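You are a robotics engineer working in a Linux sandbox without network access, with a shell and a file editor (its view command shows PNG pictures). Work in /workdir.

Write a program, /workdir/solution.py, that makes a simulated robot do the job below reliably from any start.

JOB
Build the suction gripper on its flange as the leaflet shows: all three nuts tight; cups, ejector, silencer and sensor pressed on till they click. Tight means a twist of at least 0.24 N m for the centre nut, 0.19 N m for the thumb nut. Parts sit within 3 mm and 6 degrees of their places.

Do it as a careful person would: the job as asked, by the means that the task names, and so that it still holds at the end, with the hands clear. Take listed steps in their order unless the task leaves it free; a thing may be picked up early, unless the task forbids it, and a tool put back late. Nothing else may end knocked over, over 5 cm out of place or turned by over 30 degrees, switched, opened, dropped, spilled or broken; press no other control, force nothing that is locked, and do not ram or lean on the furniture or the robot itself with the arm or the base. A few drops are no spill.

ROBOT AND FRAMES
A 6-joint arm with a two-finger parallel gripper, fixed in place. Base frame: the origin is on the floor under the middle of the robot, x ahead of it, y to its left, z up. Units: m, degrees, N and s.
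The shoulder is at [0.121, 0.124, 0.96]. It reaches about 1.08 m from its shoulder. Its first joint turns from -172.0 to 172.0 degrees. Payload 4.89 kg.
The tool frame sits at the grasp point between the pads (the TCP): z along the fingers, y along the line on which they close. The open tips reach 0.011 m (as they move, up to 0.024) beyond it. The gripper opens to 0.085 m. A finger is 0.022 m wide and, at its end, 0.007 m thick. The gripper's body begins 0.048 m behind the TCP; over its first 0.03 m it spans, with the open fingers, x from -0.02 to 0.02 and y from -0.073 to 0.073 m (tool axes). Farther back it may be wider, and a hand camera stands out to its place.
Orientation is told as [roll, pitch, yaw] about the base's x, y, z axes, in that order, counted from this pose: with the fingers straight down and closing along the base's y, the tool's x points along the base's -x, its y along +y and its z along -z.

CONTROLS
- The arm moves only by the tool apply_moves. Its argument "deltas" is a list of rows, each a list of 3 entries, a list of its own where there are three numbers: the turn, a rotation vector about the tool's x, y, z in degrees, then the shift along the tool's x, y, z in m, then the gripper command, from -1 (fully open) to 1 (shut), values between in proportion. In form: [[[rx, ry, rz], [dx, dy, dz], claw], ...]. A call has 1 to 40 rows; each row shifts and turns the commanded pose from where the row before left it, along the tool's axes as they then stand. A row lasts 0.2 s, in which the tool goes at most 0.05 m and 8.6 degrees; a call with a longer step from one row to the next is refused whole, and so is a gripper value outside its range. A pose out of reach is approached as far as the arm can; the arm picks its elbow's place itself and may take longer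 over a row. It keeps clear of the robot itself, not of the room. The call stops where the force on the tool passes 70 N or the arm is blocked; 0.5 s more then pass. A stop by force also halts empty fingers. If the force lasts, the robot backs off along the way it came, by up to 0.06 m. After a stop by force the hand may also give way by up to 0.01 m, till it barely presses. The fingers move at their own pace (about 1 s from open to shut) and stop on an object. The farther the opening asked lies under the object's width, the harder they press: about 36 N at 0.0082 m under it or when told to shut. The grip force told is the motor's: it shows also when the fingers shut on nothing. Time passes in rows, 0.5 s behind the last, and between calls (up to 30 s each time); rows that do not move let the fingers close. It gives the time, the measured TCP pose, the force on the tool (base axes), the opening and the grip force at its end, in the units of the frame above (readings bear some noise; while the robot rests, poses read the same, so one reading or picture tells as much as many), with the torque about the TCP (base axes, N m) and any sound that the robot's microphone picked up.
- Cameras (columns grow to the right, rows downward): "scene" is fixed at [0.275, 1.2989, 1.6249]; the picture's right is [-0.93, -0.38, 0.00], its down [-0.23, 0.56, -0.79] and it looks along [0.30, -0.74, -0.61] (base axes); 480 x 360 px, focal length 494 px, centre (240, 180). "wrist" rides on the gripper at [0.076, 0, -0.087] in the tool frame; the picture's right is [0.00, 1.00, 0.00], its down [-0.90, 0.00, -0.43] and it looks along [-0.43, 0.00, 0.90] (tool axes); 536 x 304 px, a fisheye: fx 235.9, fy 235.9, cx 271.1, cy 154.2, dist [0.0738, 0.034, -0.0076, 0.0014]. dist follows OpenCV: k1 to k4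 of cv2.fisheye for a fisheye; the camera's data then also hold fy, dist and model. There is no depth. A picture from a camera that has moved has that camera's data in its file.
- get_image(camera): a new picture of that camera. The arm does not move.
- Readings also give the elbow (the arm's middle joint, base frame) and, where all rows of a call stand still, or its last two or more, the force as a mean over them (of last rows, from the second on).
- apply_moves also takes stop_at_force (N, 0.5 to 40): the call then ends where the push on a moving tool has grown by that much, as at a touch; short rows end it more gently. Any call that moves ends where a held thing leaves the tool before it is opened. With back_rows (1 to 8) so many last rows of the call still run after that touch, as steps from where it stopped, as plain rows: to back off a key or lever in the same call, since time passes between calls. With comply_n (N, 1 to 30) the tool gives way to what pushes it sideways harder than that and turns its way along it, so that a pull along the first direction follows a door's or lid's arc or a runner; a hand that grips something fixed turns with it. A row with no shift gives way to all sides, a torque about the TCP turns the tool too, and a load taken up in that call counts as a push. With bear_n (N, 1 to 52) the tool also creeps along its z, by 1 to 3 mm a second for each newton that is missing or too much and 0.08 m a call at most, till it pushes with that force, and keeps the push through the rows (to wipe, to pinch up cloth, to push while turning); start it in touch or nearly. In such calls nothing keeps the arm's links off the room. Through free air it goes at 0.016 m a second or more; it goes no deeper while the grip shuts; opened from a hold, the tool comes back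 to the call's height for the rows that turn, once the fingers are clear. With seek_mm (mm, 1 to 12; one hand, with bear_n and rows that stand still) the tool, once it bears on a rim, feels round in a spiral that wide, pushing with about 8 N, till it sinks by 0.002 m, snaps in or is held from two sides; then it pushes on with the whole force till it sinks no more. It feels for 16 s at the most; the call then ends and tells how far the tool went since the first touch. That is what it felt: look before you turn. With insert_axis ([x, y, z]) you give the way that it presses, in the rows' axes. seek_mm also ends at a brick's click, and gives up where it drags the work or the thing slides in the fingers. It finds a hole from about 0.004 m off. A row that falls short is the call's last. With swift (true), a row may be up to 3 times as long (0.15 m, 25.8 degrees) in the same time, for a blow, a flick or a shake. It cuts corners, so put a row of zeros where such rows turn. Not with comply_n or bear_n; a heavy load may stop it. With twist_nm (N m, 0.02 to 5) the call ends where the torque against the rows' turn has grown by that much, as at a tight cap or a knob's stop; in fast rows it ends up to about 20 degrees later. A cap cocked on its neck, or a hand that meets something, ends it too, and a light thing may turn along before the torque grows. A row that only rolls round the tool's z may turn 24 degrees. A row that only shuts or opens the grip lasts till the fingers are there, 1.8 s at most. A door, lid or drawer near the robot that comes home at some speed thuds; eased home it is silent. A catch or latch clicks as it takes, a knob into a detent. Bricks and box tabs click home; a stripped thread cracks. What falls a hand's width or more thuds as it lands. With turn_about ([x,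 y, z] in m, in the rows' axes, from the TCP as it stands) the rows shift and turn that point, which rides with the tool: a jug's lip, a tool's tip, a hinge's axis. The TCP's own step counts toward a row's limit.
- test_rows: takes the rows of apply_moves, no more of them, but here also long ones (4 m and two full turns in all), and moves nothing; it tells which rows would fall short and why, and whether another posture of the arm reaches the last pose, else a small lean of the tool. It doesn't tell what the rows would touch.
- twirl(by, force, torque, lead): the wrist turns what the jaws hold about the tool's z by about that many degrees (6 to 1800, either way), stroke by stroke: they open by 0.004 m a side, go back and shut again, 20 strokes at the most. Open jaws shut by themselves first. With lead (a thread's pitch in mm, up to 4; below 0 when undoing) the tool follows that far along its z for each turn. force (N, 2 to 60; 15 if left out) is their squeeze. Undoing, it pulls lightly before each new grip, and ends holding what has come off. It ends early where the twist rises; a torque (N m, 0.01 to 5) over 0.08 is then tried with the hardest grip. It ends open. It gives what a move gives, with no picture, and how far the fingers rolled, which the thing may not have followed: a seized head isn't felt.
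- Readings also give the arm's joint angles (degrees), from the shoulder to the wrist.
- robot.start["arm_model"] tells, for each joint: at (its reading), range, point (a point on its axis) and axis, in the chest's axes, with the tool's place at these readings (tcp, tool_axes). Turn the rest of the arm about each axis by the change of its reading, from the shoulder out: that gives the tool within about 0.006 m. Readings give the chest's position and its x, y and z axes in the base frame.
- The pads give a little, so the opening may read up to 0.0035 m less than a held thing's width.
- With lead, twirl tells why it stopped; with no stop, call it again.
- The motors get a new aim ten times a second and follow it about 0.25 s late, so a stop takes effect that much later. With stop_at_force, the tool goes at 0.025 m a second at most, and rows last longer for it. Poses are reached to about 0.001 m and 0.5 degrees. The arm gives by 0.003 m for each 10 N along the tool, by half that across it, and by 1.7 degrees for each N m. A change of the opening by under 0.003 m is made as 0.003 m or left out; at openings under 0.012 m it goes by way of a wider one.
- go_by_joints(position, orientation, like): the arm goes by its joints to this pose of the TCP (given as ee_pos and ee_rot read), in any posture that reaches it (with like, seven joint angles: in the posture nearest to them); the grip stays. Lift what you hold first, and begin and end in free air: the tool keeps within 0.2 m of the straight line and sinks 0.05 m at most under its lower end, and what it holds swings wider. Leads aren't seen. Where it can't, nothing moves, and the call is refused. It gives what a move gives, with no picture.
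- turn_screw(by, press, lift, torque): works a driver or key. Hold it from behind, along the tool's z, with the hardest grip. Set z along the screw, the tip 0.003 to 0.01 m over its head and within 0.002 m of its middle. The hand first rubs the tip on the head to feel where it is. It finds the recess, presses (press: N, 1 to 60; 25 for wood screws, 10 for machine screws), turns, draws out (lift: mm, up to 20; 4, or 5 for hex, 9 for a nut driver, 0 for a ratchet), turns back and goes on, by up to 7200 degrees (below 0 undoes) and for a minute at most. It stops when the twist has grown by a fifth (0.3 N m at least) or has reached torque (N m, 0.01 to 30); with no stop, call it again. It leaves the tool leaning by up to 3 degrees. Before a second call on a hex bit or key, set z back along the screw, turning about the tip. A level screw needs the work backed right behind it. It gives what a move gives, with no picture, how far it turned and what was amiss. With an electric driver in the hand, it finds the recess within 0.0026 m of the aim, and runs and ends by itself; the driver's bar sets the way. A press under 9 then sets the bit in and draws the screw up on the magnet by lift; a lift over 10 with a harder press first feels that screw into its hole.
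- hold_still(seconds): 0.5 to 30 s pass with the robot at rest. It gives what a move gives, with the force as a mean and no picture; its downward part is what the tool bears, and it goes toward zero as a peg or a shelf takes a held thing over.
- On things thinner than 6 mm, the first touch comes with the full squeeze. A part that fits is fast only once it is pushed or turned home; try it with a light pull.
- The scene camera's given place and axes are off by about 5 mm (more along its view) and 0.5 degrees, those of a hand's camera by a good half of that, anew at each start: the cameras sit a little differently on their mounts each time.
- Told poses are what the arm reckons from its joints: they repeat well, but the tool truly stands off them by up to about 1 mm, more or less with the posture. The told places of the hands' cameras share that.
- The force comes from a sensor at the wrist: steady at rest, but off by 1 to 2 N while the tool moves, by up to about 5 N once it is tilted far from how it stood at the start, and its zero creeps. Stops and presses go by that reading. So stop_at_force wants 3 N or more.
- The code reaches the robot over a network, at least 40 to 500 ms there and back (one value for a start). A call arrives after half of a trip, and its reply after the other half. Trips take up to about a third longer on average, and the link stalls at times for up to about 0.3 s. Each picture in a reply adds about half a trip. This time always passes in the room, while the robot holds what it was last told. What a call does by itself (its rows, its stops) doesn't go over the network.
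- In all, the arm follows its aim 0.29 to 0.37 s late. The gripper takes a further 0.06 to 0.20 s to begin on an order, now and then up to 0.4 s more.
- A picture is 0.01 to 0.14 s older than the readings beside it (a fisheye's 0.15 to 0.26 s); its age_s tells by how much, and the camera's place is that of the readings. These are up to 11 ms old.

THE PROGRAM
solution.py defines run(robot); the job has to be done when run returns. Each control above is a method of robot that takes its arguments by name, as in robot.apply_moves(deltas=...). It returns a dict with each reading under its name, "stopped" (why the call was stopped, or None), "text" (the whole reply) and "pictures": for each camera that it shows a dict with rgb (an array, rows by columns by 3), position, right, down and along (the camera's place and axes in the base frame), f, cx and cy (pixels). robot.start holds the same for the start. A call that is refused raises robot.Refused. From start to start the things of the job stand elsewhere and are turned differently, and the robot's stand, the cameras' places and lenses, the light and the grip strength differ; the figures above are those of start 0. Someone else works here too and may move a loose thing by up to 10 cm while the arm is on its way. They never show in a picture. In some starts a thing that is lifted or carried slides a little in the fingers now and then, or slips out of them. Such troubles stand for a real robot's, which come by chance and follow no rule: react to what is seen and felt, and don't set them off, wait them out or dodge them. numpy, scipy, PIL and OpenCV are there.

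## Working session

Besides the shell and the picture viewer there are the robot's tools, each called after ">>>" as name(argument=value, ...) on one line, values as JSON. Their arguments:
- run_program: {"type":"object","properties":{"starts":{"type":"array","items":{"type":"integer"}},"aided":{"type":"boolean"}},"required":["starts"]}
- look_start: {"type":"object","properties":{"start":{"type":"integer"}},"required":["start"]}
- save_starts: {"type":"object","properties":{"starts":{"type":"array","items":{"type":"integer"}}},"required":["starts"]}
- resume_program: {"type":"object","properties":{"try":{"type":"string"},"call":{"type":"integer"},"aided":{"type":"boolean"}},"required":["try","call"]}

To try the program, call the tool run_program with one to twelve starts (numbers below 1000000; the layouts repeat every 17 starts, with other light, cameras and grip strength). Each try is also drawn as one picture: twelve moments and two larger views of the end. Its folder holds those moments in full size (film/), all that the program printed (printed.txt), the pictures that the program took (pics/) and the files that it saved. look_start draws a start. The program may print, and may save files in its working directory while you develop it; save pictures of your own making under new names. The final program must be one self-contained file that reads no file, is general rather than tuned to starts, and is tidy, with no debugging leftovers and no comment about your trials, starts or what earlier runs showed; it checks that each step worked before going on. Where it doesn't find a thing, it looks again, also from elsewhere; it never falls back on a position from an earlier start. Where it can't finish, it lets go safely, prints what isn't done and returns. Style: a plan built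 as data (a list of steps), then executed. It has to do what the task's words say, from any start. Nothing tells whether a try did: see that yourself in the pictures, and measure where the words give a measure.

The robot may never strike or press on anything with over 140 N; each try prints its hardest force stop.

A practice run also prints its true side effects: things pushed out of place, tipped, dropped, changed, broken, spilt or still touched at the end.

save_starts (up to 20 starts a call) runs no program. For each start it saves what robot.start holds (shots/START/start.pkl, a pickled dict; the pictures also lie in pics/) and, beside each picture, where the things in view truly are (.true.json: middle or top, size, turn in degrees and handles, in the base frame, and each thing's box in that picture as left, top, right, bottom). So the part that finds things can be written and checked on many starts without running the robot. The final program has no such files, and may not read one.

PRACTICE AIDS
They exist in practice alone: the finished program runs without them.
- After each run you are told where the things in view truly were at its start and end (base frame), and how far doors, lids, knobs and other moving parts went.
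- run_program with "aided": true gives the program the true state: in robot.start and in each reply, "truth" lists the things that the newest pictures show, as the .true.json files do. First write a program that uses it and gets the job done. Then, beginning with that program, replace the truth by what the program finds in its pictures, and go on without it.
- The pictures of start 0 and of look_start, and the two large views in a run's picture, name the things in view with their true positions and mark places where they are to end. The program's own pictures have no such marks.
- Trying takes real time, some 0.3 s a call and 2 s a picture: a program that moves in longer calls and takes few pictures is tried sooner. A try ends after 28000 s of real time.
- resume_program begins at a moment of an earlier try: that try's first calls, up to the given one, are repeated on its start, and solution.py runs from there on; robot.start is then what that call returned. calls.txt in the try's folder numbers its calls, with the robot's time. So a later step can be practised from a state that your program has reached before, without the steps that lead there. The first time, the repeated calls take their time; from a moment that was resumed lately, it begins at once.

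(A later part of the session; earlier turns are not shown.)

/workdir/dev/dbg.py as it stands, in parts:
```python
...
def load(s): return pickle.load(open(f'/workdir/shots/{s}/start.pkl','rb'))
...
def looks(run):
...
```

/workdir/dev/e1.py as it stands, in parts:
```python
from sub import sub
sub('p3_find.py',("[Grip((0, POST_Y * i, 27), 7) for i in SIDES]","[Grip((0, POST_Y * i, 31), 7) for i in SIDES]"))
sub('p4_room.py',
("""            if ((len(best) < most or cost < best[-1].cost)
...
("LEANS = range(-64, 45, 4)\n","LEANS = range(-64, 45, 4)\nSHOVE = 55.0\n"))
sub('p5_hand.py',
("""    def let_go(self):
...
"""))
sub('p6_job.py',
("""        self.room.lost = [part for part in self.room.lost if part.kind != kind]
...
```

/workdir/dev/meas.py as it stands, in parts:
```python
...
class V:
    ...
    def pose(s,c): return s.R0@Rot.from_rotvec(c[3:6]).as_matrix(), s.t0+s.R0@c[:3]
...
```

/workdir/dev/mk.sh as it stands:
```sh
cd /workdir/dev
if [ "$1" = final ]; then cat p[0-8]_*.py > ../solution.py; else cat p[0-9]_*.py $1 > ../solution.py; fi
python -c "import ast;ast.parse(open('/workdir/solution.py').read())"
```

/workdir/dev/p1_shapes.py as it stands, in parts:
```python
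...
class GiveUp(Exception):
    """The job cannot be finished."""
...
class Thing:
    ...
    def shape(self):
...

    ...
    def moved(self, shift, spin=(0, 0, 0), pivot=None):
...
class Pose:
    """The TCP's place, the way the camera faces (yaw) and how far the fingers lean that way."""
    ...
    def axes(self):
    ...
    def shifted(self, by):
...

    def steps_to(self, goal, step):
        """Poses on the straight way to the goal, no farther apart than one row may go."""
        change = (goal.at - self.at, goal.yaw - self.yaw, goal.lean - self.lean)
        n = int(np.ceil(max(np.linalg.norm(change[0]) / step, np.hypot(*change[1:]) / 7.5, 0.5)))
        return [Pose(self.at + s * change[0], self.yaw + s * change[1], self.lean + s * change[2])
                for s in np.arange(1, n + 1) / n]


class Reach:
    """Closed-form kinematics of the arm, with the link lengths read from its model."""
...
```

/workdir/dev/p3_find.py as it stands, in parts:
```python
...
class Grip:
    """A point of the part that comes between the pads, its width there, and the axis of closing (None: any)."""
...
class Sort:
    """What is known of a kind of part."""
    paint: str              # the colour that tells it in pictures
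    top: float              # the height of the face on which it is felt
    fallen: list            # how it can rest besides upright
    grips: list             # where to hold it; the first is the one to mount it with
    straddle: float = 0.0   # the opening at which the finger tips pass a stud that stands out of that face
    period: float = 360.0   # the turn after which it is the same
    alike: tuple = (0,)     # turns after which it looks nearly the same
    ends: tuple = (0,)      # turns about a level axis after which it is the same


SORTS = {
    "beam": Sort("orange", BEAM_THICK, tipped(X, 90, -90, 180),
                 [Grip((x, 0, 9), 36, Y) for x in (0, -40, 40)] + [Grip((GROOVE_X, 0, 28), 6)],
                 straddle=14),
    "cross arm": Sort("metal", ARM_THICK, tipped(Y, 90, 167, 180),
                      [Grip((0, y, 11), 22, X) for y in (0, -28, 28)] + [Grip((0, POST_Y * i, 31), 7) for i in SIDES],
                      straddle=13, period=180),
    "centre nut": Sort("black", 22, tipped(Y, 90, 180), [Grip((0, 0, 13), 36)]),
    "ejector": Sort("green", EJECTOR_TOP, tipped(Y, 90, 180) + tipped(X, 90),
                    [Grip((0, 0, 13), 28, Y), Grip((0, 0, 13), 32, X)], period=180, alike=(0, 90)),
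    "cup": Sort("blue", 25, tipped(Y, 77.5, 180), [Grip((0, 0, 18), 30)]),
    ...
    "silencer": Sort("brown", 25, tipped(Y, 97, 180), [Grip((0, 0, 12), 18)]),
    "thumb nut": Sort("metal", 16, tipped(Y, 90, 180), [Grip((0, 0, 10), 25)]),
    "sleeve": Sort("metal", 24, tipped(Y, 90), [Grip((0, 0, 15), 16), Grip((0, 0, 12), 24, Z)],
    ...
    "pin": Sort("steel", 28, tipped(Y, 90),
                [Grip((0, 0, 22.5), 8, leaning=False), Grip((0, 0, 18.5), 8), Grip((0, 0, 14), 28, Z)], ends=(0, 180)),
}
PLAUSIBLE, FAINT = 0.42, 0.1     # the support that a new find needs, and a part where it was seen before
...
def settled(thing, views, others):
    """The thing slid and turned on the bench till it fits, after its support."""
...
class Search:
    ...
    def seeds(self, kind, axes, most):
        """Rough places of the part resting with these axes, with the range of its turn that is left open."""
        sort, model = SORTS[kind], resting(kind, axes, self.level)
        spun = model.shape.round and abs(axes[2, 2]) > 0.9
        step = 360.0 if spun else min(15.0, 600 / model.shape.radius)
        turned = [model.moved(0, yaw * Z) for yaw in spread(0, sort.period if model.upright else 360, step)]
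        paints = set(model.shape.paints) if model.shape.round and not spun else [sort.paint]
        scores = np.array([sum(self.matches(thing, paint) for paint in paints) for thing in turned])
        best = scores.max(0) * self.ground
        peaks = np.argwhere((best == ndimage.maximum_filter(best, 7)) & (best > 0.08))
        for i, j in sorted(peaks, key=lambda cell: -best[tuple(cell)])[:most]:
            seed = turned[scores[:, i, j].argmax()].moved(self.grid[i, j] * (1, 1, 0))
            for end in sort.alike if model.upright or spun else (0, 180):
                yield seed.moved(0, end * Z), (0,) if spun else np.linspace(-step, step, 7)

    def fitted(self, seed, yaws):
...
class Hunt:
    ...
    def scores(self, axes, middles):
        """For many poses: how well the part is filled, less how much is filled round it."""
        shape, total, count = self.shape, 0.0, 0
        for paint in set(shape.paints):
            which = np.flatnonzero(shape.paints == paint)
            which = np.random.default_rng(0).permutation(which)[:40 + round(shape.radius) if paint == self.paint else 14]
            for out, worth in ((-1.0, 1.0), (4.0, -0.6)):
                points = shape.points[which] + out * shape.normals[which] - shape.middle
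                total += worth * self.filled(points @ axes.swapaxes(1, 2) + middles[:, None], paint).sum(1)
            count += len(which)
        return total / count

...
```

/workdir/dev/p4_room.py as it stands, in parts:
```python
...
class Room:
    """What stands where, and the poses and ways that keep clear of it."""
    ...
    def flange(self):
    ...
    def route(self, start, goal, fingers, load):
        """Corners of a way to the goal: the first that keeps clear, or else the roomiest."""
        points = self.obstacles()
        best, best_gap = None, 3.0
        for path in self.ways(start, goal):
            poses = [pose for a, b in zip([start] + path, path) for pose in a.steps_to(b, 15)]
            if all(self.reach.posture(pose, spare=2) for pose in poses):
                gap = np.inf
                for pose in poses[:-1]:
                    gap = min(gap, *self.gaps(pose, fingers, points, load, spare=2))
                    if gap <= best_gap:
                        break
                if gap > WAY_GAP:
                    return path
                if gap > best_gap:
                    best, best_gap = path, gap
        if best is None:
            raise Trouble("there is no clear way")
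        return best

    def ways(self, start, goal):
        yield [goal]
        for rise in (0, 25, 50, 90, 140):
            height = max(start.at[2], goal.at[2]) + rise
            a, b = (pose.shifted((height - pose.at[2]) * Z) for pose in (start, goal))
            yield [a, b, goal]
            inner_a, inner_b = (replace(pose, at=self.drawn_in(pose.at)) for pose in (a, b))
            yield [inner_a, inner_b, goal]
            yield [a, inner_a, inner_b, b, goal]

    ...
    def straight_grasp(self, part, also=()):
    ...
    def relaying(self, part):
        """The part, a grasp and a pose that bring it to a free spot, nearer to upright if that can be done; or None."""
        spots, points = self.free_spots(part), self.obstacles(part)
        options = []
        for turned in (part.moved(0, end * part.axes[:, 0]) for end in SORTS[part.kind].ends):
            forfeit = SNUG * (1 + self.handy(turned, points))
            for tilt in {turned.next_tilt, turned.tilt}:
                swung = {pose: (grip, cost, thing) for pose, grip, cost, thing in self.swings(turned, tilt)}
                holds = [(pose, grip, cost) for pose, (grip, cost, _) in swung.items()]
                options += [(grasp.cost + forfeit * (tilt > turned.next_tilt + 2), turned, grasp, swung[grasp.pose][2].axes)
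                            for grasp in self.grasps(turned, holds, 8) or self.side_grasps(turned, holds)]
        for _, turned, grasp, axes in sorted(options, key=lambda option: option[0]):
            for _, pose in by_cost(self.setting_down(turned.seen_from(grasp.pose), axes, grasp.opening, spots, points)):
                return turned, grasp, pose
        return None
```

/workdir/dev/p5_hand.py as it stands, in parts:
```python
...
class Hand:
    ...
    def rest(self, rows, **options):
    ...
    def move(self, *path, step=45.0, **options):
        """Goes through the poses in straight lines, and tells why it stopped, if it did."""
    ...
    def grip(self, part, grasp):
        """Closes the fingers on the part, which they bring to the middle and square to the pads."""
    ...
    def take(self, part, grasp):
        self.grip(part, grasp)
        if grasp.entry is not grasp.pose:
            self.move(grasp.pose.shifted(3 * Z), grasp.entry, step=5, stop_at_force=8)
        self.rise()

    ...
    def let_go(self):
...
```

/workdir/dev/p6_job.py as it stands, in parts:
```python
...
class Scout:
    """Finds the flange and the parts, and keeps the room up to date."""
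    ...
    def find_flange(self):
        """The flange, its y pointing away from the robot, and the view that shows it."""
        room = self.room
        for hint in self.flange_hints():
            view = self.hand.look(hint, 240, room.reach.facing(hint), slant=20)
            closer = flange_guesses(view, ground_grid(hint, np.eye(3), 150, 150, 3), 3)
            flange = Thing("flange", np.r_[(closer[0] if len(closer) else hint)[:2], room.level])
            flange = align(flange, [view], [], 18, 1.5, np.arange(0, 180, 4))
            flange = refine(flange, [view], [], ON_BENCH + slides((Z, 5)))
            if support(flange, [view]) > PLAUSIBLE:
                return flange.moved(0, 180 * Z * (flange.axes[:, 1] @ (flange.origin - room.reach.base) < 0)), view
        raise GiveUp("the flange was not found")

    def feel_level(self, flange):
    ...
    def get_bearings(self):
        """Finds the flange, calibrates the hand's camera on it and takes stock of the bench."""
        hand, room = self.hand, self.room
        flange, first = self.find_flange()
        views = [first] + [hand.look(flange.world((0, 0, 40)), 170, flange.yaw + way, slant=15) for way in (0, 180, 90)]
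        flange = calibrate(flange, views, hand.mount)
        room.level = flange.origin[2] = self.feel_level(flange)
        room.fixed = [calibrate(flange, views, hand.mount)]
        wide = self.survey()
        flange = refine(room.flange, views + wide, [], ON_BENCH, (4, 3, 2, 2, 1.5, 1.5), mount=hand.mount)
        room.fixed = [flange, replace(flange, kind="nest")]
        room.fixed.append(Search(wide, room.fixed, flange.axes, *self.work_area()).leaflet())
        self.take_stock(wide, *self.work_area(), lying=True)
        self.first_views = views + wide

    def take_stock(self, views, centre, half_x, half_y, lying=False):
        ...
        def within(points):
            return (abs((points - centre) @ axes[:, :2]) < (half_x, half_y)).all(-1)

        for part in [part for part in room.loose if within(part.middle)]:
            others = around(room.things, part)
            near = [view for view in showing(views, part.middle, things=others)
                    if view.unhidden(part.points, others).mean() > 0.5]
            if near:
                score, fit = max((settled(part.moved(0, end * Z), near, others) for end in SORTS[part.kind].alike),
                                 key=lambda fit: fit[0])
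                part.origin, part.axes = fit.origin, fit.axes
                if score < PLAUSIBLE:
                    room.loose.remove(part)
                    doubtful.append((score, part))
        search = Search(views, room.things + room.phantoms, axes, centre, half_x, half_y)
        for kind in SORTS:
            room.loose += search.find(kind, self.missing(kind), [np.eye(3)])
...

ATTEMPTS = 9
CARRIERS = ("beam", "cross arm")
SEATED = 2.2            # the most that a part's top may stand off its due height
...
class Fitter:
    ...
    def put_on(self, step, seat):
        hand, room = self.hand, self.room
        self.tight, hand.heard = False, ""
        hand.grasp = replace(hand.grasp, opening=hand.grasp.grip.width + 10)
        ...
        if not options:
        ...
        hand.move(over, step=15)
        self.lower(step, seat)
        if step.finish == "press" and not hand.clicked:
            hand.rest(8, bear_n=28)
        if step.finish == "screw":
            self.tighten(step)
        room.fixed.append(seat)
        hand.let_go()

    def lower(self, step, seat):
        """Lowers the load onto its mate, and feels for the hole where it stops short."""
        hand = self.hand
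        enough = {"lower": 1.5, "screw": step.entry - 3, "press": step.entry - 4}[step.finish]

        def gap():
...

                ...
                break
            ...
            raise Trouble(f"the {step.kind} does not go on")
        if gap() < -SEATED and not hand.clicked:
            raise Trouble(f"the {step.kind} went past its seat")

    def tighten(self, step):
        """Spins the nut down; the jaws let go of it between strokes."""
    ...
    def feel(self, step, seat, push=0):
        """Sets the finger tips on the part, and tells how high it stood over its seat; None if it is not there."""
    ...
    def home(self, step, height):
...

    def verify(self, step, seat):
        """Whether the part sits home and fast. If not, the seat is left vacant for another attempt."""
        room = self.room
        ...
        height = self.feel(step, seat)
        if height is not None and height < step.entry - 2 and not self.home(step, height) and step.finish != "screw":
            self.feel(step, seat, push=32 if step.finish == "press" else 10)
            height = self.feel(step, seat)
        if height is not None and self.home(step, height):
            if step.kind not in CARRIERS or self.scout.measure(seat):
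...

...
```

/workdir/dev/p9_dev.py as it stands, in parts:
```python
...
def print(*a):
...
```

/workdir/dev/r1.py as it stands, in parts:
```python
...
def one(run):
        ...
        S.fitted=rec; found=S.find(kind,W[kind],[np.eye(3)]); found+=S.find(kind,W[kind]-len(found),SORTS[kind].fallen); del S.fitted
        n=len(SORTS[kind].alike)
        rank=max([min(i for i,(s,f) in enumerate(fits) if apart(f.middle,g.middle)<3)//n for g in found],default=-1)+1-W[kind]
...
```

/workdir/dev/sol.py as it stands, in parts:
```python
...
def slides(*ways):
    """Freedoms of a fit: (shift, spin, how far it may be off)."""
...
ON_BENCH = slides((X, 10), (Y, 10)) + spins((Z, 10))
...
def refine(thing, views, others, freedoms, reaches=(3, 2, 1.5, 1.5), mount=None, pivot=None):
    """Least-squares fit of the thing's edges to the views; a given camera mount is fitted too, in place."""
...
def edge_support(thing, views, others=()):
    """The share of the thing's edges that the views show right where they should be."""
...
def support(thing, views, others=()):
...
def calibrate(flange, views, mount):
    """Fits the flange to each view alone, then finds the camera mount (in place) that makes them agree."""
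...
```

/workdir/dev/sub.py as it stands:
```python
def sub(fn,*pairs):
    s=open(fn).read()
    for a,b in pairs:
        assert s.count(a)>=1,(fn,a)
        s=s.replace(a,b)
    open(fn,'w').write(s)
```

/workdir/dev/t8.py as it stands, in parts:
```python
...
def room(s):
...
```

View /workdir/tmp/a.png

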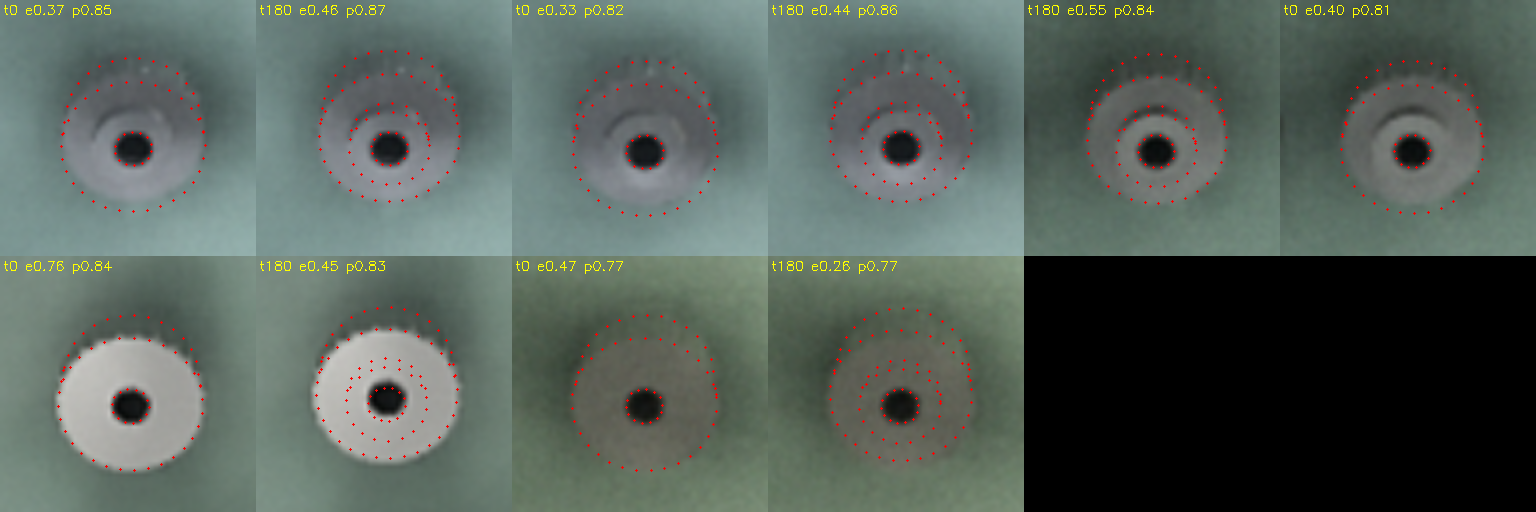

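```bash
cd /workdir/dev; cat > e2.py <<'E'
from sub import sub
sub('p3_find.py',
("""    alike: tuple = (0,)     # turns after which it looks nearly the same
    ends: tuple = (0,)      # turns about a level axis after which it is the same
""","""    alike: tuple = ()       # turns after which it looks nearly the same
    ends: tuple = (0,)      # turns about a level axis after which it is the same

    def look_alikes(self, thing):
        return [thing] + [thing.moved(0, spin) for spin in self.alike]
"""),
("""[Grip((0, 0, 13), 36)]),""","""[Grip((0, 0, 13), 36)], alike=(180 * X,)),"""),
("""alike=(0, 90))""","""alike=(90 * Z,))"""),
("""[Grip((0, 0, 10), 25)]),""","""[Grip((0, 0, 10), 25)], alike=(180 * X,)),"""),
("""            for end in sort.alike if model.upright or spun else (0, 180):
                yield seed.moved(0, end * Z), (0,) if spun else np.linspace(-step, step, 7)
""","""            for alike in sort.look_alikes(seed) if model.upright or spun else (seed, seed.moved(0, 180 * Z)):
                yield alike, (0,) if spun else np.linspace(-step, step, 7)
"""),
("""[Grip((0, 0, 22.5), 8, leaning=False), Grip((0, 0, 18.5), 8), Grip((0, 0, 14), 28, Z)], ends=(0, 180)),""",
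"""[Grip((0, 0, 22.5), 8, leaning=False), Grip((0, 0, 18.5), 8), Grip((0, 0, 14), 28, Z)],
                ends=(0, 180)),"""),
("""            which = np.random.default_rng(0).permutation(which)[:40 + round(shape.radius) if paint == self.paint else 14]
""","""            most = 40 + round(shape.radius) if paint == self.paint else 14
            which = np.random.default_rng(0).permutation(which)[:most]
"""))
sub('p4_room.py',
("""        for path in self.ways(start, goal):""","""        for path in self.ways(start, goal, (0,) if load is None else (0.75, 0.5, 0.25, 0)):"""),
("""    def ways(self, start, goal):
        yield [goal]
        for rise in (0, 25, 50, 90, 140):
            height = max(start.at[2], goal.at[2]) + rise
            a, b = (pose.shifted((height - pose.at[2]) * Z) for pose in (start, goal))
            yield [a, b, goal]
""","""    def ways(self, start, goal, low_shares):
        \"\"\"Ways to try, lowest first; a load stays low over the bench for a share of the way.\"\"\"
        yield [goal]
        for rise in (0, 25, 50, 90, 140):
            height = max(start.at[2], goal.at[2]) + rise
            a, b = (pose.shifted((height - pose.at[2]) * Z) for pose in (start, goal))
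            for share in low_shares:
                top = a.toward(b, share)
                yield [top.shifted(start.at - a.at), top, b, goal][not share:]
"""),
("""                options += [(grasp.cost + forfeit * (tilt > turned.next_tilt + 2), turned, grasp, swung[grasp.pose][2].axes)
""","""                more = forfeit * (tilt > turned.next_tilt + 2)
                options += [(grasp.cost + more, turned, grasp, swung[grasp.pose][2].axes)
"""))
sub('p1_shapes.py',
("""    def steps_to(self, goal, step):
        \"\"\"Poses on the straight way to the goal, no farther apart than one row may go.\"\"\"
        change = (goal.at - self.at, goal.yaw - self.yaw, goal.lean - self.lean)
        n = int(np.ceil(max(np.linalg.norm(change[0]) / step, np.hypot(*change[1:]) / 7.5, 0.5)))
        return [Pose(self.at + s * change[0], self.yaw + s * change[1], self.lean + s * change[2])
                for s in np.arange(1, n + 1) / n]
""","""    def toward(self, goal, share):
        return Pose(self.at + share * (goal.at - self.at), self.yaw + share * (goal.yaw - self.yaw),
                    self.lean + share * (goal.lean - self.lean))

    def steps_to(self, goal, step):
        \"\"\"Poses on the straight way to the goal, no farther apart than one row may go.\"\"\"
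        angle = np.hypot(goal.yaw - self.yaw, goal.lean - self.lean)
        n = int(np.ceil(max(np.linalg.norm(goal.at - self.at) / step, angle / 7.5, 0.5)))
        return [self.toward(goal, share) for share in np.arange(1, n + 1) / n]
"""))
sub('p5_hand.py',
("""            self.move(grasp.pose.shifted(3 * Z), grasp.entry, step=5, stop_at_force=8)
""","""            self.move(grasp.entry, step=5)
"""))
sub('p6_job.py',
("""        \"\"\"The flange, its y pointing away from the robot, and the view that shows it.\"\"\"
""","""        \"\"\"The flange, and the view that shows it.\"\"\"
"""),
("""            flange = refine(flange, [view], [], ON_BENCH + slides((Z, 5)))
            if support(flange, [view]) > PLAUSIBLE:
                return flange.moved(0, 180 * Z * (flange.axes[:, 1] @ (flange.origin - room.reach.base) < 0)), view
        raise GiveUp("the flange was not found")
""","""            flange = self.facing_away(refine(flange, [view], [], ON_BENCH + slides((Z, 5))), [view])
            if support(flange, [view]) > PLAUSIBLE:
                return flange, view
        raise GiveUp("the flange was not found")

    def facing_away(self, flange, views):
        \"\"\"Of the flange's quarter turns that have its y pointing away from the robot, the one that fits best.\"\"\"
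        quarters = (flange.moved(0, angle * Z) for angle in range(0, 360, 90))
        away = [quarter for quarter in quarters if quarter.axes[:, 1] @ (flange.origin - self.room.reach.base) > 0]
        return max((refine(quarter, views, [], ON_BENCH) for quarter in away), key=lambda fit: edge_support(fit, views))
"""),
("""        flange = calibrate(flange, views, hand.mount)
        room.level""","""        flange = self.facing_away(calibrate(flange, views, hand.mount), views)
        room.level"""),
("""max((settled(part.moved(0, end * Z), near, others) for end in SORTS[part.kind].alike),""",
 """max((settled(alike, near, others) for alike in SORTS[part.kind].look_alikes(part)),"""),
("ATTEMPTS = 9","ATTEMPTS = 14"),
("""        if gap() < -SEATED and not hand.clicked:
""","""        if gap() < (SEATED if step.finish == "screw" else -SEATED) and not hand.clicked:
"""),
("""        if height is not None and height < step.entry - 2 and not self.home(step, height) and step.finish != "screw":
            self.feel(step, seat, push=32 if step.finish == "press" else 10)
            height = self.feel(step, seat)
""","""        if height is not None and height < step.entry - 2 and not self.home(step, height):
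            self.drive_home(step, seat, height)
            height = self.feel(step, seat)
"""),
("""    def verify(self, step, seat):
""","""    def drive_home(self, step, seat, height):
        \"\"\"Finishes a part that is on its mate but not home.\"\"\"
        if step.finish != "screw":
            self.feel(step, seat, push=32 if step.finish == "press" else 10)
        elif not self.tight:
            nut = seat.moved(height * Z)
            self.room.fixed.remove(seat)
            self.hand.grip(nut, self.room.straight_grasp(nut))
            self.finish(step, seat)

    def verify(self, step, seat):
"""),
("""        self.lower(step, seat)
        if step.finish == "press" and not hand.clicked:
            hand.rest(8, bear_n=28)
        if step.finish == "screw":
            self.tighten(step)
        room.fixed.append(seat)
        hand.let_go()
""","""        self.lower(step, seat)
        self.finish(step, seat)

    def finish(self, step, seat):
        \"\"\"Presses or screws the load home, and lets go of it.\"\"\"
        if step.finish == "press" and not self.hand.clicked:
            self.hand.rest(8, bear_n=28)
        if step.finish == "screw":
            self.tighten(step)
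        self.room.fixed.append(seat)
        self.hand.let_go()
"""))
E
python e2.py; sed -i 's/n=len(SORTS\[kind\].alike)/n=1+len(SORTS[kind].alike)/' r1.py; sh mk.sh final; python names.py; python r1.py 19; python - <<'E'
from dbg import *
L=looks('020_start43'); vs=[l[1] for l in L[:4]]; F=L[14][3][0]
class S: room=Room(Reach(load(9)))
m=np.zeros(6)
for v in vs: v.mount=m
f=refine(F,vs[:1],[],ON_BENCH+slides((Z,5))); print(f.yaw, Scout.facing_away(S,f,vs[:1]).yaw, Scout.facing_away(S,calibrate(f,vs,m),vs).yaw)
E
```

```text
undefined set()
unused {'_', 'run', 'GROOVE_FLOOR', 'POST_Y', 'POST_TOP', 'BEAM_STUD_TOP', 'PIN_DEPTH', 'SLEEVE_HEIGHT', 'NEST_TOP', 'PIN_X'}
unused methods {'__init__'}
long [1127]
019_start34 9s 
019_start36 6s 
019_start37 6s 
019_start38 7s 
019_start44 6s 
019_start45 7s pin 2/2 r3 lo0.62 hi0.41
020_start35 6s pin 2/2 r3 lo0.65 hi0.29
020_start39 6s 
020_start40 6s 
020_start41 7s 
020_start42 6s 
020_start43 24s beam 0/1 r-1 lo0.00 hi0.00; cross arm 1/2 r-1 lo0.62 hi0.26; centre nut 0/1 r-1 lo0.00 hi0.42; cup 2/4 r-2 lo0.66 hi0.04; pin 0/2 r-2 lo0.00 hi0.38
020_start46 6s 
020_start47 7s pin 2/2 r0 lo0.71 hi0.39
-0.08730436130461128 -90.106457831627 -90.11985555366479
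```

```bash
cd /workdir; grep -E "confirm.*None|not between|met something|LOOK ROUND" runs/0{11,19,20}*/log.txt | cut -c1-140 | head -30; sed -n 1127p solution.py; grep -n "SNUG, TOO" dev/p4_room.py
```

```text
runs/011_start18/log.txt:159   confirm cup None
runs/011_start20/log.txt:160   confirm cup None
runs/019_start45/log.txt:180   confirm sleeve None
runs/020_start35/log.txt:928   LOOK ROUND [502.4,397.2,739.]
runs/020_start40/log.txt:1346   confirm sleeve None
runs/020_start46/log.txt:425   confirm centre nut None
runs/020_start47/log.txt:368   confirm sleeve None
        """The part is not as it was thought to be. The third time at one place, it is taken never to have been there."""
12:SNUG, TOO_COSTLY = 28.0, 60.0     # the costs of a grasp that nearly touches something else, and of one not to be tried
```

```bash
cd /workdir/dev; python - <<'E'
from sub import sub
sub('p4_room.py',("""The part is not as it was thought to be. The third time at one place, it is taken never to have been there.""","""The part is not as it was thought to be. The third time at one place, it is taken for a phantom."""),
("""SNUG, TOO_COSTLY = 28.0, 60.0     # the costs of a grasp that nearly touches something else, and of one not to be tried
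""","""# The costs of a grasp that nearly touches something else, and of one that is not to be tried.
SNUG, TOO_COSTLY = 28.0, 60.0
"""))
E
mkdir -p old4; cp p?_*.py old4/; sh mk.sh f2.py
```

```text
(no output)
```

>>> run_program(starts=[48,49,50,51,60,52,57,64])

```text
start 48: the program did not end by itself; ended at 594 s after 249 calls; force stops 0; side effects: none; picture: runs/021_start48/film.png
truly, at the start (base frame, m): dowel pin middle [0.648, 0.115, 0.754], turned 161.0 degrees; dowel pin middle [0.599, 0.057, 0.754], turned -63.0 degrees; gripper beam middle [0.677, 0.264, 0.757], turned -98.0 degrees; cross arm middle [0.725, 0.482, 0.762], turned -11.0 degrees; spacer sleeve middle [0.409, 0.331, 0.752], turned -31.0 degrees; spacer sleeve middle [0.468, 0.385, 0.752], turned -14.0 degrees; cross arm middle [0.756, 0.604, 0.762], turned 86.0 degrees; spacer sleeve middle [0.535, 0.584, 0.752], turned -79.0 degrees; spacer sleeve middle [0.478, 0.488, 0.752], turned -63.0 degrees; centre nut middle [0.61, 0.449, 0.751], turned -20.0 degrees; thumb nut middle [0.57, 0.506, 0.748], turned 94.0 degrees; suction cup middle [0.577, 0.136, 0.753], turned -138.0 degrees; suction cup middle [0.586, -0.042, 0.753], turned -142.0 degrees; thumb nut middle [0.444, 0.574, 0.748], turned -162.0 degrees; suction cup middle [0.411, 0.084, 0.753], turned -176.0 degrees; suction cup middle [0.436, 0.254, 0.753], turned 131.0 degrees
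truly, at the end (base frame, m): dowel pin middle [0.535, 0.307, 0.784], turned -101.0 degrees; gripper beam middle [0.534, 0.286, 0.801], turned -90.0 degrees; cross arm middle [0.634, 0.438, 0.762], turned -48.0 degrees; spacer sleeve middle [0.409, 0.331, 0.752], turned -31.0 degrees; spacer sleeve middle [0.385, 0.433, 0.752], turned 21.0 degrees; cross arm middle [0.756, 0.604, 0.762], turned 86.0 degrees; spacer sleeve middle [0.535, 0.584, 0.752], turned -79.0 degrees; spacer sleeve middle [0.478, 0.488, 0.752], turned -63.0 degrees; centre nut middle [0.535, 0.285, 0.811], turned -68.0 degrees; thumb nut middle [0.57, 0.506, 0.748], turned 94.0 degrees; suction cup middle [0.575, 0.064, 0.753], turned -153.0 degrees; suction cup middle [0.586, -0.042, 0.753], turned -142.0 degrees; thumb nut middle [0.444, 0.574, 0.748], turned -162.0 degrees; suction cup middle [0.411, 0.084, 0.753], turned -176.0 degrees; suction cup middle [0.436, 0.254, 0.753], turned 131.0 degrees; vacuum ejector middle [0.482, 0.035, 0.757], turned 58.0 degrees
right pin: the pin slipped out of the fingers (forced)
left cross arm: the cross arm slipped out of the fingers (forced)

start 49: the program ran to its end; ended at 2558 s after 890 calls; force stops 0; side effects: none; picture: runs/021_start49/film.png
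truly, at the start (base frame, m): dowel pin middle [0.559, 0.036, 0.754], turned -115.0 degrees; dowel pin middle [0.548, -0.095, 0.754], turned 37.0 degrees; gripper beam middle [0.73, 0.278, 0.757], turned 93.0 degrees; cross arm middle [0.637, 0.578, 0.762], turned 156.0 degrees; spacer sleeve middle [0.524, 0.529, 0.752], turned -114.0 degrees; spacer sleeve middle [0.555, 0.482, 0.752], turned -21.0 degrees; cross arm middle [0.848, 0.609, 0.762], turned 122.0 degrees; spacer sleeve middle [0.603, 0.67, 0.752], turned 125.0 degrees; spacer sleeve middle [0.632, 0.37, 0.752], turned -127.0 degrees; centre nut middle [0.486, 0.409, 0.751], turned 120.0 degrees; thumb nut middle [0.685, 0.472, 0.748], turned 71.0 degrees; suction cup middle [0.477, 0.227, 0.753], turned -50.0 degrees; suction cup middle [0.902, -0.008, 0.753], turned -94.0 degrees; thumb nut middle [0.557, 0.372, 0.748], turned -66.0 degrees; suction cup middle [0.468, 0.077, 0.753], turned 88.0 degrees; suction cup middle [0.54, 0.106, 0.753], turned -33.0 degrees
truly, at the end (base frame, m): gripper beam middle [0.637, 0.285, 0.801], turned -90.0 degrees; cross arm middle [0.636, 0.389, 0.817], turned 89.0 degrees; spacer sleeve middle [0.586, 0.39, 0.819], turned 111.0 degrees; spacer sleeve middle [0.685, 0.389, 0.819], turned -55.0 degrees; cross arm middle [0.637, 0.18, 0.817], turned -90.0 degrees; spacer sleeve middle [0.686, 0.179, 0.819], turned -80.0 degrees; centre nut middle [0.636, 0.284, 0.811], turned 73.0 degrees; thumb nut middle [0.637, 0.18, 0.815], turned -9.0 degrees; suction cup middle [0.686, 0.389, 0.844], turned -63.0 degrees; suction cup middle [0.587, 0.18, 0.844], turned -84.0 degrees; thumb nut middle [0.636, 0.39, 0.815], turned -68.0 degrees; suction cup middle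 [0.687, 0.179, 0.844], turned -64.0 degrees; suction cup middle [0.586, 0.39, 0.844], turned -31.0 degrees; vacuum ejector middle [0.637, 0.225, 0.817], turned 90.0 degrees; silencer middle [0.637, 0.225, 0.84], turned -25.0 degrees; part sensor middle [0.636, 0.345, 0.813], turned -17.0 degrees
right pin: the pin slipped out of the fingers (forced)
beam: the thumb nut slipped out of the fingers
beam: the sleeve slipped out of the fingers (forced)
beam: the sleeve slipped out of the fingers (forced)
beam: the beam slipped out of the fingers
right cross arm: the cross arm slipped out of the fingers (forced)
right cross arm: the cross arm slipped out of the fingers (forced)
near left sleeve: the sleeve slipped out of the fingers (forced)
near left sleeve: the sleeve slipped out of the fingers (forced)
far right cup: the cup slipped out of the fingers (forced)
The gripper is built.

start 50: the program ran to its end; ended at 2285 s after 841 calls; force stops 0; side effects: none; picture: runs/021_start50/film.png
truly, at the start (base frame, m): dowel pin middle [0.513, 0.126, 0.754], turned 161.0 degrees; dowel pin middle [0.777, 0.132, 0.754], turned 87.0 degrees; gripper beam middle [0.749, 0.369, 0.757], turned -95.0 degrees; cross arm middle [0.591, 0.532, 0.762], turned 28.0 degrees; spacer sleeve middle [0.6, 0.631, 0.752], turned -25.0 degrees; spacer sleeve middle [0.436, 0.363, 0.752], turned 162.0 degrees; cross arm middle [0.85, 0.554, 0.762], turned -69.0 degrees; spacer sleeve middle [0.524, 0.622, 0.752], turned 129.0 degrees; spacer sleeve middle [0.531, 0.366, 0.752], turned 158.0 degrees; centre nut middle [0.49, 0.512, 0.751], turned 28.0 degrees; thumb nut middle [0.63, 0.195, 0.748], turned 152.0 degrees; suction cup middle [0.428, -0.082,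 0.753], turned 171.0 degrees; suction cup middle [0.466, 0.105, 0.753], turned 83.0 degrees; thumb nut middle [0.484, 0.578, 0.748], turned 117.0 degrees; suction cup middle [0.813, -0.03, 0.753], turned -59.0 degrees; suction cup middle [0.522, 0.056, 0.753], turned 159.0 degrees
truly, at the end (base frame, m): gripper beam middle [0.585, 0.285, 0.801], turned -90.0 degrees; cross arm middle [0.585, 0.39, 0.817], turned 90.0 degrees; spacer sleeve middle [0.535, 0.181, 0.819], turned 24.0 degrees; spacer sleeve middle [0.635, 0.391, 0.819], turned 130.0 degrees; cross arm middle [0.585, 0.18, 0.817], turned -90.0 degrees; spacer sleeve middle [0.634, 0.18, 0.819], turned 85.0 degrees; spacer sleeve middle [0.536, 0.391, 0.819], turned 114.0 degrees; centre nut middle [0.584, 0.286, 0.811], turned -41.0 degrees; thumb nut middle [0.585, 0.39, 0.815], turned 18.0 degrees; suction cup middle [0.535, 0.181, 0.844], turned -158.0 degrees; suction cup middle [0.635, 0.39, 0.844], turned 87.0 degrees; thumb nut middle [0.585, 0.18, 0.815], turned 39.0 degrees; suction cup middle [0.635, 0.18, 0.844], turned -47.0 degrees; suction cup middle [0.535, 0.391, 0.844], turned 169.0 degrees; vacuum ejector middle [0.585, 0.225, 0.817], turned 91.0 degrees; silencer middle [0.585, 0.225, 0.84], turned 63.0 degrees
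beam: the sleeve was not between the fingers
beam: the sleeve slipped out of the fingers (forced)
centre nut: the centre nut slipped out of the fingers (forced)
left cross arm: the cross arm slipped out of the fingers
left cross arm: the cross arm slipped out of the fingers (forced)
left thumb nut: the thumb nut slipped out of the fingers (forced)
far left sleeve: the sleeve slipped out of the fingers (forced)
near right sleeve: the sleeve slipped out of the fingers (forced)
near right cup: the cup does not find its seat
The gripper is built.

start 51: the program ran to its end; ended at 2449 s after 921 calls; force stops 0; side effects: none; picture: runs/021_start51/film.png
truly, at the start (base frame, m): dowel pin middle [0.7, 0.181, 0.754], turned 147.0 degrees; gripper beam middle [0.83, 0.388, 0.757], turned -71.0 degrees; cross arm middle [0.794, 0.658, 0.762], turned -95.0 degrees; spacer sleeve middle [0.636, 0.681, 0.752], turned -73.0 degrees; spacer sleeve middle [0.705, 0.558, 0.752], turned 95.0 degrees; cross arm middle [0.609, 0.462, 0.762], turned 13.0 degrees; spacer sleeve middle [0.52, 0.364, 0.752], turned -28.0 degrees; spacer sleeve middle [0.945, 0.51, 0.752], turned -142.0 degrees; centre nut middle [0.531, 0.548, 0.751], turned -157.0 degrees; thumb nut middle [0.686, 0.459, 0.748], turned -33.0 degrees; suction cup middle [0.674, -0.073, 0.753], turned 176.0 degrees; suction cup middle [0.638, 0.0, 0.753], turned 65.0 degrees; thumb nut middle [0.805, 0.553, 0.748], turned -9.0 degrees; suction cup middle [0.592, 0.357, 0.753], turned -13.0 degrees; suction cup middle [0.558, 0.303, 0.753], turned -173.0 degrees; vacuum ejector middle [0.644, 0.062, 0.757], turned 135.0 degrees
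truly, at the end (base frame, m): gripper beam middle [0.685, 0.285, 0.801], turned -90.0 degrees; cross arm middle [0.684, 0.18, 0.817], turned -91.0 degrees; spacer sleeve middle [0.636, 0.681, 0.752], turned -73.0 degrees; spacer sleeve middle [0.634, 0.39, 0.819], turned 69.0 degrees; cross arm middle [0.684, 0.39, 0.817], turned -90.0 degrees; spacer sleeve middle [0.734, 0.39, 0.819], turned -74.0 degrees; spacer sleeve middle [0.968, 0.509, 0.747], turned -95.0 degrees; centre nut middle [0.684, 0.285, 0.811], turned 134.0 degrees; thumb nut middle [0.684, 0.39, 0.815], turned -141.0 degrees; suction cup middle [0.674, -0.073, 0.753], turned 176.0 degrees; suction cup middle [0.638, 0.0, 0.753], turned 65.0 degrees; thumb nut middle [0.685, 0.18, 0.815], turned -71.0 degrees; suction cup middle [0.566, 0.283, 0.754], turned -4.0 degrees; suction cup middle [0.557, 0.305, 0.754], turned -174.0 degrees; vacuum ejector middle [0.644, 0.062, 0.757], turned 135.0 degrees; silencer middle [0.623, -0.097, 0.752], turned 149.0 degrees
beam: the cup slipped out of the fingers (forced)
right cross arm: the cross arm slipped out of the fingers (forced)
far left sleeve: the sleeve slipped out of the fingers (forced)
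far right sleeve: the sleeve slipped out of the fingers
far right sleeve: there is no way to take the sleeve
far right sleeve: there is no way to take the sleeve
far right sleeve: there is no way to take the sleeve
far right sleeve: there is no way to take the sleeve
far right sleeve: there is no way to take the sleeve
far right sleeve: there is no way to take the sleeve
far right sleeve: there is no way to take the sleeve
far right sleeve: there is no way to take the sleeve
far right sleeve: there is no way to take the sleeve
far right sleeve: there is no way to take the sleeve
far right sleeve: there is no way to take the sleeve
far right sleeve: there is no way to take the sleeve
far right sleeve: there is no way to take the sleeve
Stopped (GiveUp): all attempts at the far right sleeve failed.
Not done: far right sleeve, near right sleeve, far left cup, near left cup, far right cup, near right cup, sensor, ejector, silencer

start 60: the program ran to its end; ended at 2552 s after 872 calls; force stops 0; side effects: none; picture: runs/021_start60/film.png
truly, at the start (base frame, m): dowel pin middle [0.544, -0.051, 0.754], turned -101.0 degrees; gripper beam middle [0.717, 0.479, 0.757], turned -92.0 degrees; cross arm middle [0.519, 0.664, 0.762], turned -13.0 degrees; spacer sleeve middle [0.451, 0.465, 0.752], turned -7.0 degrees; spacer sleeve middle [0.575, 0.532, 0.752], turned 20.0 degrees; cross arm middle [0.691, 0.705, 0.762], turned 55.0 degrees; spacer sleeve middle [0.486, 0.372, 0.752], turned 10.0 degrees; spacer sleeve middle [0.422, 0.582, 0.752], turned -155.0 degrees; centre nut middle [0.636, 0.504, 0.751], turned -31.0 degrees; thumb nut middle [0.433, 0.384, 0.748], turned 153.0 degrees; suction cup middle [0.651, 0.437, 0.753],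 turned -46.0 degrees; suction cup middle [0.429, 0.144, 0.753], turned 120.0 degrees; thumb nut middle [0.494, 0.486, 0.748], turned -96.0 degrees; suction cup middle [0.491, -0.045, 0.753], turned 142.0 degrees; suction cup middle [0.877, 0.14, 0.753], turned -9.0 degrees; vacuum ejector middle [0.712, 0.216, 0.757], turned -67.0 degrees
truly, at the end (base frame, m): gripper beam middle [0.585, 0.335, 0.801], turned -89.0 degrees; cross arm middle [0.583, 0.44, 0.817], turned -89.0 degrees; spacer sleeve middle [0.532, 0.439, 0.819], turned -23.0 degrees; spacer sleeve middle [0.636, 0.232, 0.819], turned -18.0 degrees; cross arm middle [0.587, 0.231, 0.817], turned 91.0 degrees; spacer sleeve middle [0.632, 0.441, 0.819], turned 15.0 degrees; centre nut middle [0.585, 0.335, 0.811], turned -90.0 degrees; thumb nut middle [0.583, 0.44, 0.815], turned 84.0 degrees; suction cup middle [0.633, 0.441, 0.844], turned -88.0 degrees; suction cup middle [0.533, 0.439, 0.844], turned 8.0 degrees; thumb nut middle [0.587, 0.23, 0.815], turned 83.0 degrees; suction cup middle [0.537, 0.229, 0.844], turned 168.0 degrees; suction cup middle [0.636, 0.232, 0.844], turned 7.0 degrees; vacuum ejector middle [0.586, 0.275, 0.817], turned 92.0 degrees; silencer middle [0.586, 0.275, 0.84], turned 39.0 degrees; part sensor middle [0.584, 0.395, 0.813], turned -159.0 degrees
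right cross arm: the cross arm slipped out of the fingers (forced)
right cross arm: the cross arm slipped out of the fingers (forced)
near left sleeve: the sleeve was not between the fingers
near left sleeve: the sleeve slipped out of the fingers (forced)
near right sleeve: the sleeve slipped out of the fingers (forced)
near right sleeve: the sleeve slipped out of the fingers (forced)
near left cup: the cup slipped out of the fingers (forced)
silencer: the silencer slipped out of the fingers (forced)
The gripper is built.

start 52: the program ran to its end; ended at 1362 s after 548 calls; force stops 0; side effects: none; picture: runs/021_start52/film.png
truly, at the start (base frame, m): gripper beam middle [0.74, 0.377, 0.757], turned 92.0 degrees; cross arm middle [0.595, 0.464, 0.762], turned -96.0 degrees; spacer sleeve middle [0.679, 0.37, 0.752], turned -117.0 degrees; spacer sleeve middle [0.561, 0.387, 0.752], turned -66.0 degrees; cross arm middle [0.741, 0.567, 0.762], turned -109.0 degrees; spacer sleeve middle [0.502, 0.398, 0.752], turned -89.0 degrees; spacer sleeve middle [0.451, 0.557, 0.752], turned -30.0 degrees; centre nut middle [0.577, 0.663, 0.751], turned -35.0 degrees; thumb nut middle [0.485, 0.633, 0.748], turned -121.0 degrees; suction cup middle [0.508, 0.333, 0.753], turned 120.0 degrees; suction cup middle [0.508, -0.028, 0.753], turned -74.0 degrees; thumb nut middle [0.483, 0.491, 0.748], turned 102.0 degrees; suction cup middle [0.506, 0.085, 0.753], turned 3.0 degrees; suction cup middle [0.611, 0.169, 0.753], turned 16.0 degrees; vacuum ejector middle [0.589, -0.064, 0.757], turned -104.0 degrees; silencer middle [0.561, 0.082, 0.752], turned -169.0 degrees
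truly, at the end (base frame, m): dowel pin middle [0.636, 0.306, 0.784], turned -98.0 degrees; dowel pin middle [0.636, 0.262, 0.784], turned 121.0 degrees; gripper beam middle [0.635, 0.285, 0.801], turned -90.0 degrees; cross arm middle [0.595, 0.464, 0.762], turned -96.0 degrees; spacer sleeve middle [0.636, 0.524, 0.752], turned -177.0 degrees; spacer sleeve middle [0.505, 0.265, 0.752], turned -81.0 degrees; cross arm middle [0.741, 0.567, 0.762], turned -109.0 degrees; spacer sleeve middle [0.502, 0.398, 0.752], turned -89.0 degrees; spacer sleeve middle [0.451, 0.557, 0.752], turned -30.0 degrees; centre nut middle [0.645, 0.403, 0.751], turned 153.0 degrees; thumb nut middle [0.485, 0.633, 0.748], turned -121.0 degrees; suction cup middle [0.508, 0.333, 0.753], turned 120.0 degrees; suction cup middle [0.508, -0.028, 0.753], turned -74.0 degrees; thumb nut middle [0.483, 0.491, 0.748], turned 102.0 degrees; suction cup middle [0.506, 0.085, 0.753], turned 3.0 degrees; suction cup middle [0.635, 0.064, 0.753], turned 1.0 degrees
centre nut: the centre nut slipped out of the fingers (forced)
centre nut: there is no way to take the centre nut
centre nut: there is no way to take the centre nut
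centre nut: there is no way to take the centre nut
centre nut: there is no way to take the centre nut
centre nut: there is no way to take the centre nut
centre nut: there is no way to take the centre nut
centre nut: there is no way to take the centre nut
centre nut: there is no way to take the centre nut
centre nut: there is no way to take the centre nut
centre nut: there is no way to take the centre nut
centre nut: there is no way to take the centre nut
centre nut: there is no way to take the centre nut
Stopped (GiveUp): all attempts at the centre nut failed.
Not done: centre nut, left cross arm, right cross arm, left thumb nut, right thumb nut, far left sleeve, near left sleeve, far right sleeve, near right sleeve, far left cup, near left cup, far right cup, near right cup, sensor, ejector, silencer

start 57: the program ran to its end; ended at 2356 s after 816 calls; force stops 0; side effects: none; picture: runs/021_start57/film.png
truly, at the start (base frame, m): dowel pin middle [0.586, 0.147, 0.754], turned -163.0 degrees; dowel pin middle [0.649, -0.023, 0.754], turned 83.0 degrees; gripper beam middle [0.785, 0.326, 0.757], turned -86.0 degrees; cross arm middle [0.665, 0.519, 0.762], turned -12.0 degrees; spacer sleeve middle [0.632, 0.426, 0.752], turned -61.0 degrees; spacer sleeve middle [0.507, 0.346, 0.752], turned 82.0 degrees; cross arm middle [0.757, 0.6, 0.762], turned -15.0 degrees; spacer sleeve middle [0.515, 0.401, 0.752], turned -8.0 degrees; spacer sleeve middle [0.798, 0.723, 0.752], turned 147.0 degrees; centre nut middle [0.588, 0.712, 0.751], turned -129.0 degrees; thumb nut middle [0.577, 0.523, 0.748], turned -23.0 degrees; suction cup middle [0.516, 0.193, 0.753], turned -132.0 degrees; suction cup middle [0.586, 0.093, 0.753], turned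 -126.0 degrees; thumb nut middle [0.58, 0.446, 0.748], turned 94.0 degrees; suction cup middle [0.574, 0.025, 0.753], turned 139.0 degrees; suction cup middle [0.648, 0.028, 0.753], turned 30.0 degrees
truly, at the end (base frame, m): gripper beam middle [0.635, 0.336, 0.801], turned -89.0 degrees; cross arm middle [0.633, 0.441, 0.817], turned -89.0 degrees; spacer sleeve middle [0.688, 0.234, 0.819], turned -92.0 degrees; spacer sleeve middle [0.583, 0.44, 0.819], turned 69.0 degrees; cross arm middle [0.638, 0.232, 0.817], turned -88.0 degrees; spacer sleeve middle [0.682, 0.442, 0.819], turned -34.0 degrees; spacer sleeve middle [0.6, 0.243, 0.752], turned 170.0 degrees; centre nut middle [0.636, 0.336, 0.811], turned 164.0 degrees; thumb nut middle [0.633, 0.441, 0.815], turned -116.0 degrees; suction cup middle [0.516, 0.193, 0.753], turned -132.0 degrees; suction cup middle [0.586, 0.093, 0.753], turned -126.0 degrees; thumb nut middle [0.637, 0.231, 0.815], turned 36.0 degrees; suction cup middle [0.574, 0.025, 0.753], turned 139.0 degrees; suction cup middle [0.648, 0.028, 0.753], turned 30.0 degrees; vacuum ejector middle [0.854, 0.3, 0.757], turned 70.0 degrees; silencer middle [0.86, 0.168, 0.752], turned -105.0 degrees
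right pin: the pin slipped out of the fingers (forced)
far left sleeve: the sleeve was not between the fingers
near right sleeve: the sleeve slipped out of the fingers (forced)
near right sleeve: there is no way to take the sleeve
near right sleeve: there is no way to take the sleeve
near right sleeve: there is no way to take the sleeve
near right sleeve: there is no way to take the sleeve
near right sleeve: there is no way to take the sleeve
near right sleeve: there is no way to take the sleeve
near right sleeve: there is no way to take the sleeve
near right sleeve: there is no way to take the sleeve
near right sleeve: there is no way to take the sleeve
near right sleeve: there is no way to take the sleeve
near right sleeve: there is no way to take the sleeve
near right sleeve: there is no way to take the sleeve
Stopped (GiveUp): all attempts at the near right sleeve failed.
Not done: near right sleeve, far left cup, near left cup, far right cup, near right cup, sensor, ejector, silencer

start 64: the program ran to its end; ended at 2582 s after 998 calls; force stops 0; side effects: none; picture: runs/021_start64/film.png
truly, at the start (base frame, m): dowel pin middle [0.786, 0.195, 0.754], turned 32.0 degrees; dowel pin middle [0.568, -0.062, 0.754], turned 34.0 degrees; gripper beam middle [0.845, 0.216, 0.757], turned 84.0 degrees; cross arm middle [0.72, 0.492, 0.762], turned -105.0 degrees; spacer sleeve middle [0.652, 0.323, 0.752], turned 117.0 degrees; spacer sleeve middle [0.821, 0.392, 0.752], turned 79.0 degrees; cross arm middle [0.55, 0.402, 0.762], turned -85.0 degrees; spacer sleeve middle [0.595, 0.32, 0.752], turned 12.0 degrees; spacer sleeve middle [0.607, 0.494, 0.752], turned 10.0 degrees; centre nut middle [0.866, 0.573, 0.751], turned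 86.0 degrees; thumb nut middle [0.682, 0.424, 0.748], turned -72.0 degrees; suction cup middle [0.892, 0.036, 0.753], turned -90.0 degrees; suction cup middle [0.693, 0.118, 0.753], turned -174.0 degrees; thumb nut middle [0.626, 0.055, 0.748], turned -90.0 degrees; suction cup middle [0.693, -0.054, 0.753], turned 131.0 degrees; suction cup middle [0.565, 0.053, 0.753], turned 39.0 degrees
truly, at the end (base frame, m): gripper beam middle [0.685, 0.235, 0.801], turned -89.0 degrees; cross arm middle [0.684, 0.339, 0.817], turned -89.0 degrees; spacer sleeve middle [0.734, 0.34, 0.819], turned 13.0 degrees; spacer sleeve middle [0.635, 0.339, 0.819], turned 76.0 degrees; cross arm middle [0.686, 0.129, 0.817], turned -89.0 degrees; spacer sleeve middle [0.735, 0.13, 0.819], turned -173.0 degrees; spacer sleeve middle [0.636, 0.128, 0.819], turned -77.0 degrees; centre nut middle [0.685, 0.235, 0.811], turned 97.0 degrees; thumb nut middle [0.684, 0.34, 0.815], turned 174.0 degrees; suction cup middle [0.736, 0.13, 0.844], turned 92.0 degrees; suction cup middle [0.634, 0.339, 0.844], turned -176.0 degrees; thumb nut middle [0.686, 0.13, 0.815], turned -54.0 degrees; suction cup middle [0.636, 0.129, 0.844], turned 148.0 degrees; suction cup middle [0.734, 0.34, 0.844], turned 50.0 degrees; vacuum ejector middle [0.686, 0.175, 0.817], turned 91.0 degrees; silencer middle [0.686, 0.175, 0.84], turned 46.0 degrees
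beam: the sleeve slipped out of the fingers (forced)
beam: the sleeve slipped out of the fingers
beam: the beam slipped out of the fingers
centre nut: the centre nut slipped out of the fingers (forced)
left cross arm: the cross arm slipped out of the fingers (forced)
right cross arm: the cross arm slipped out of the fingers (forced)
right thumb nut: the thumb nut slipped out of the fingers (forced)
far right sleeve: the sleeve slipped out of the fingers (forced)
near right sleeve: the sleeve slipped out of the fingers (forced)
far right cup: the cup slipped out of the fingers (forced)
The gripper is built.
```

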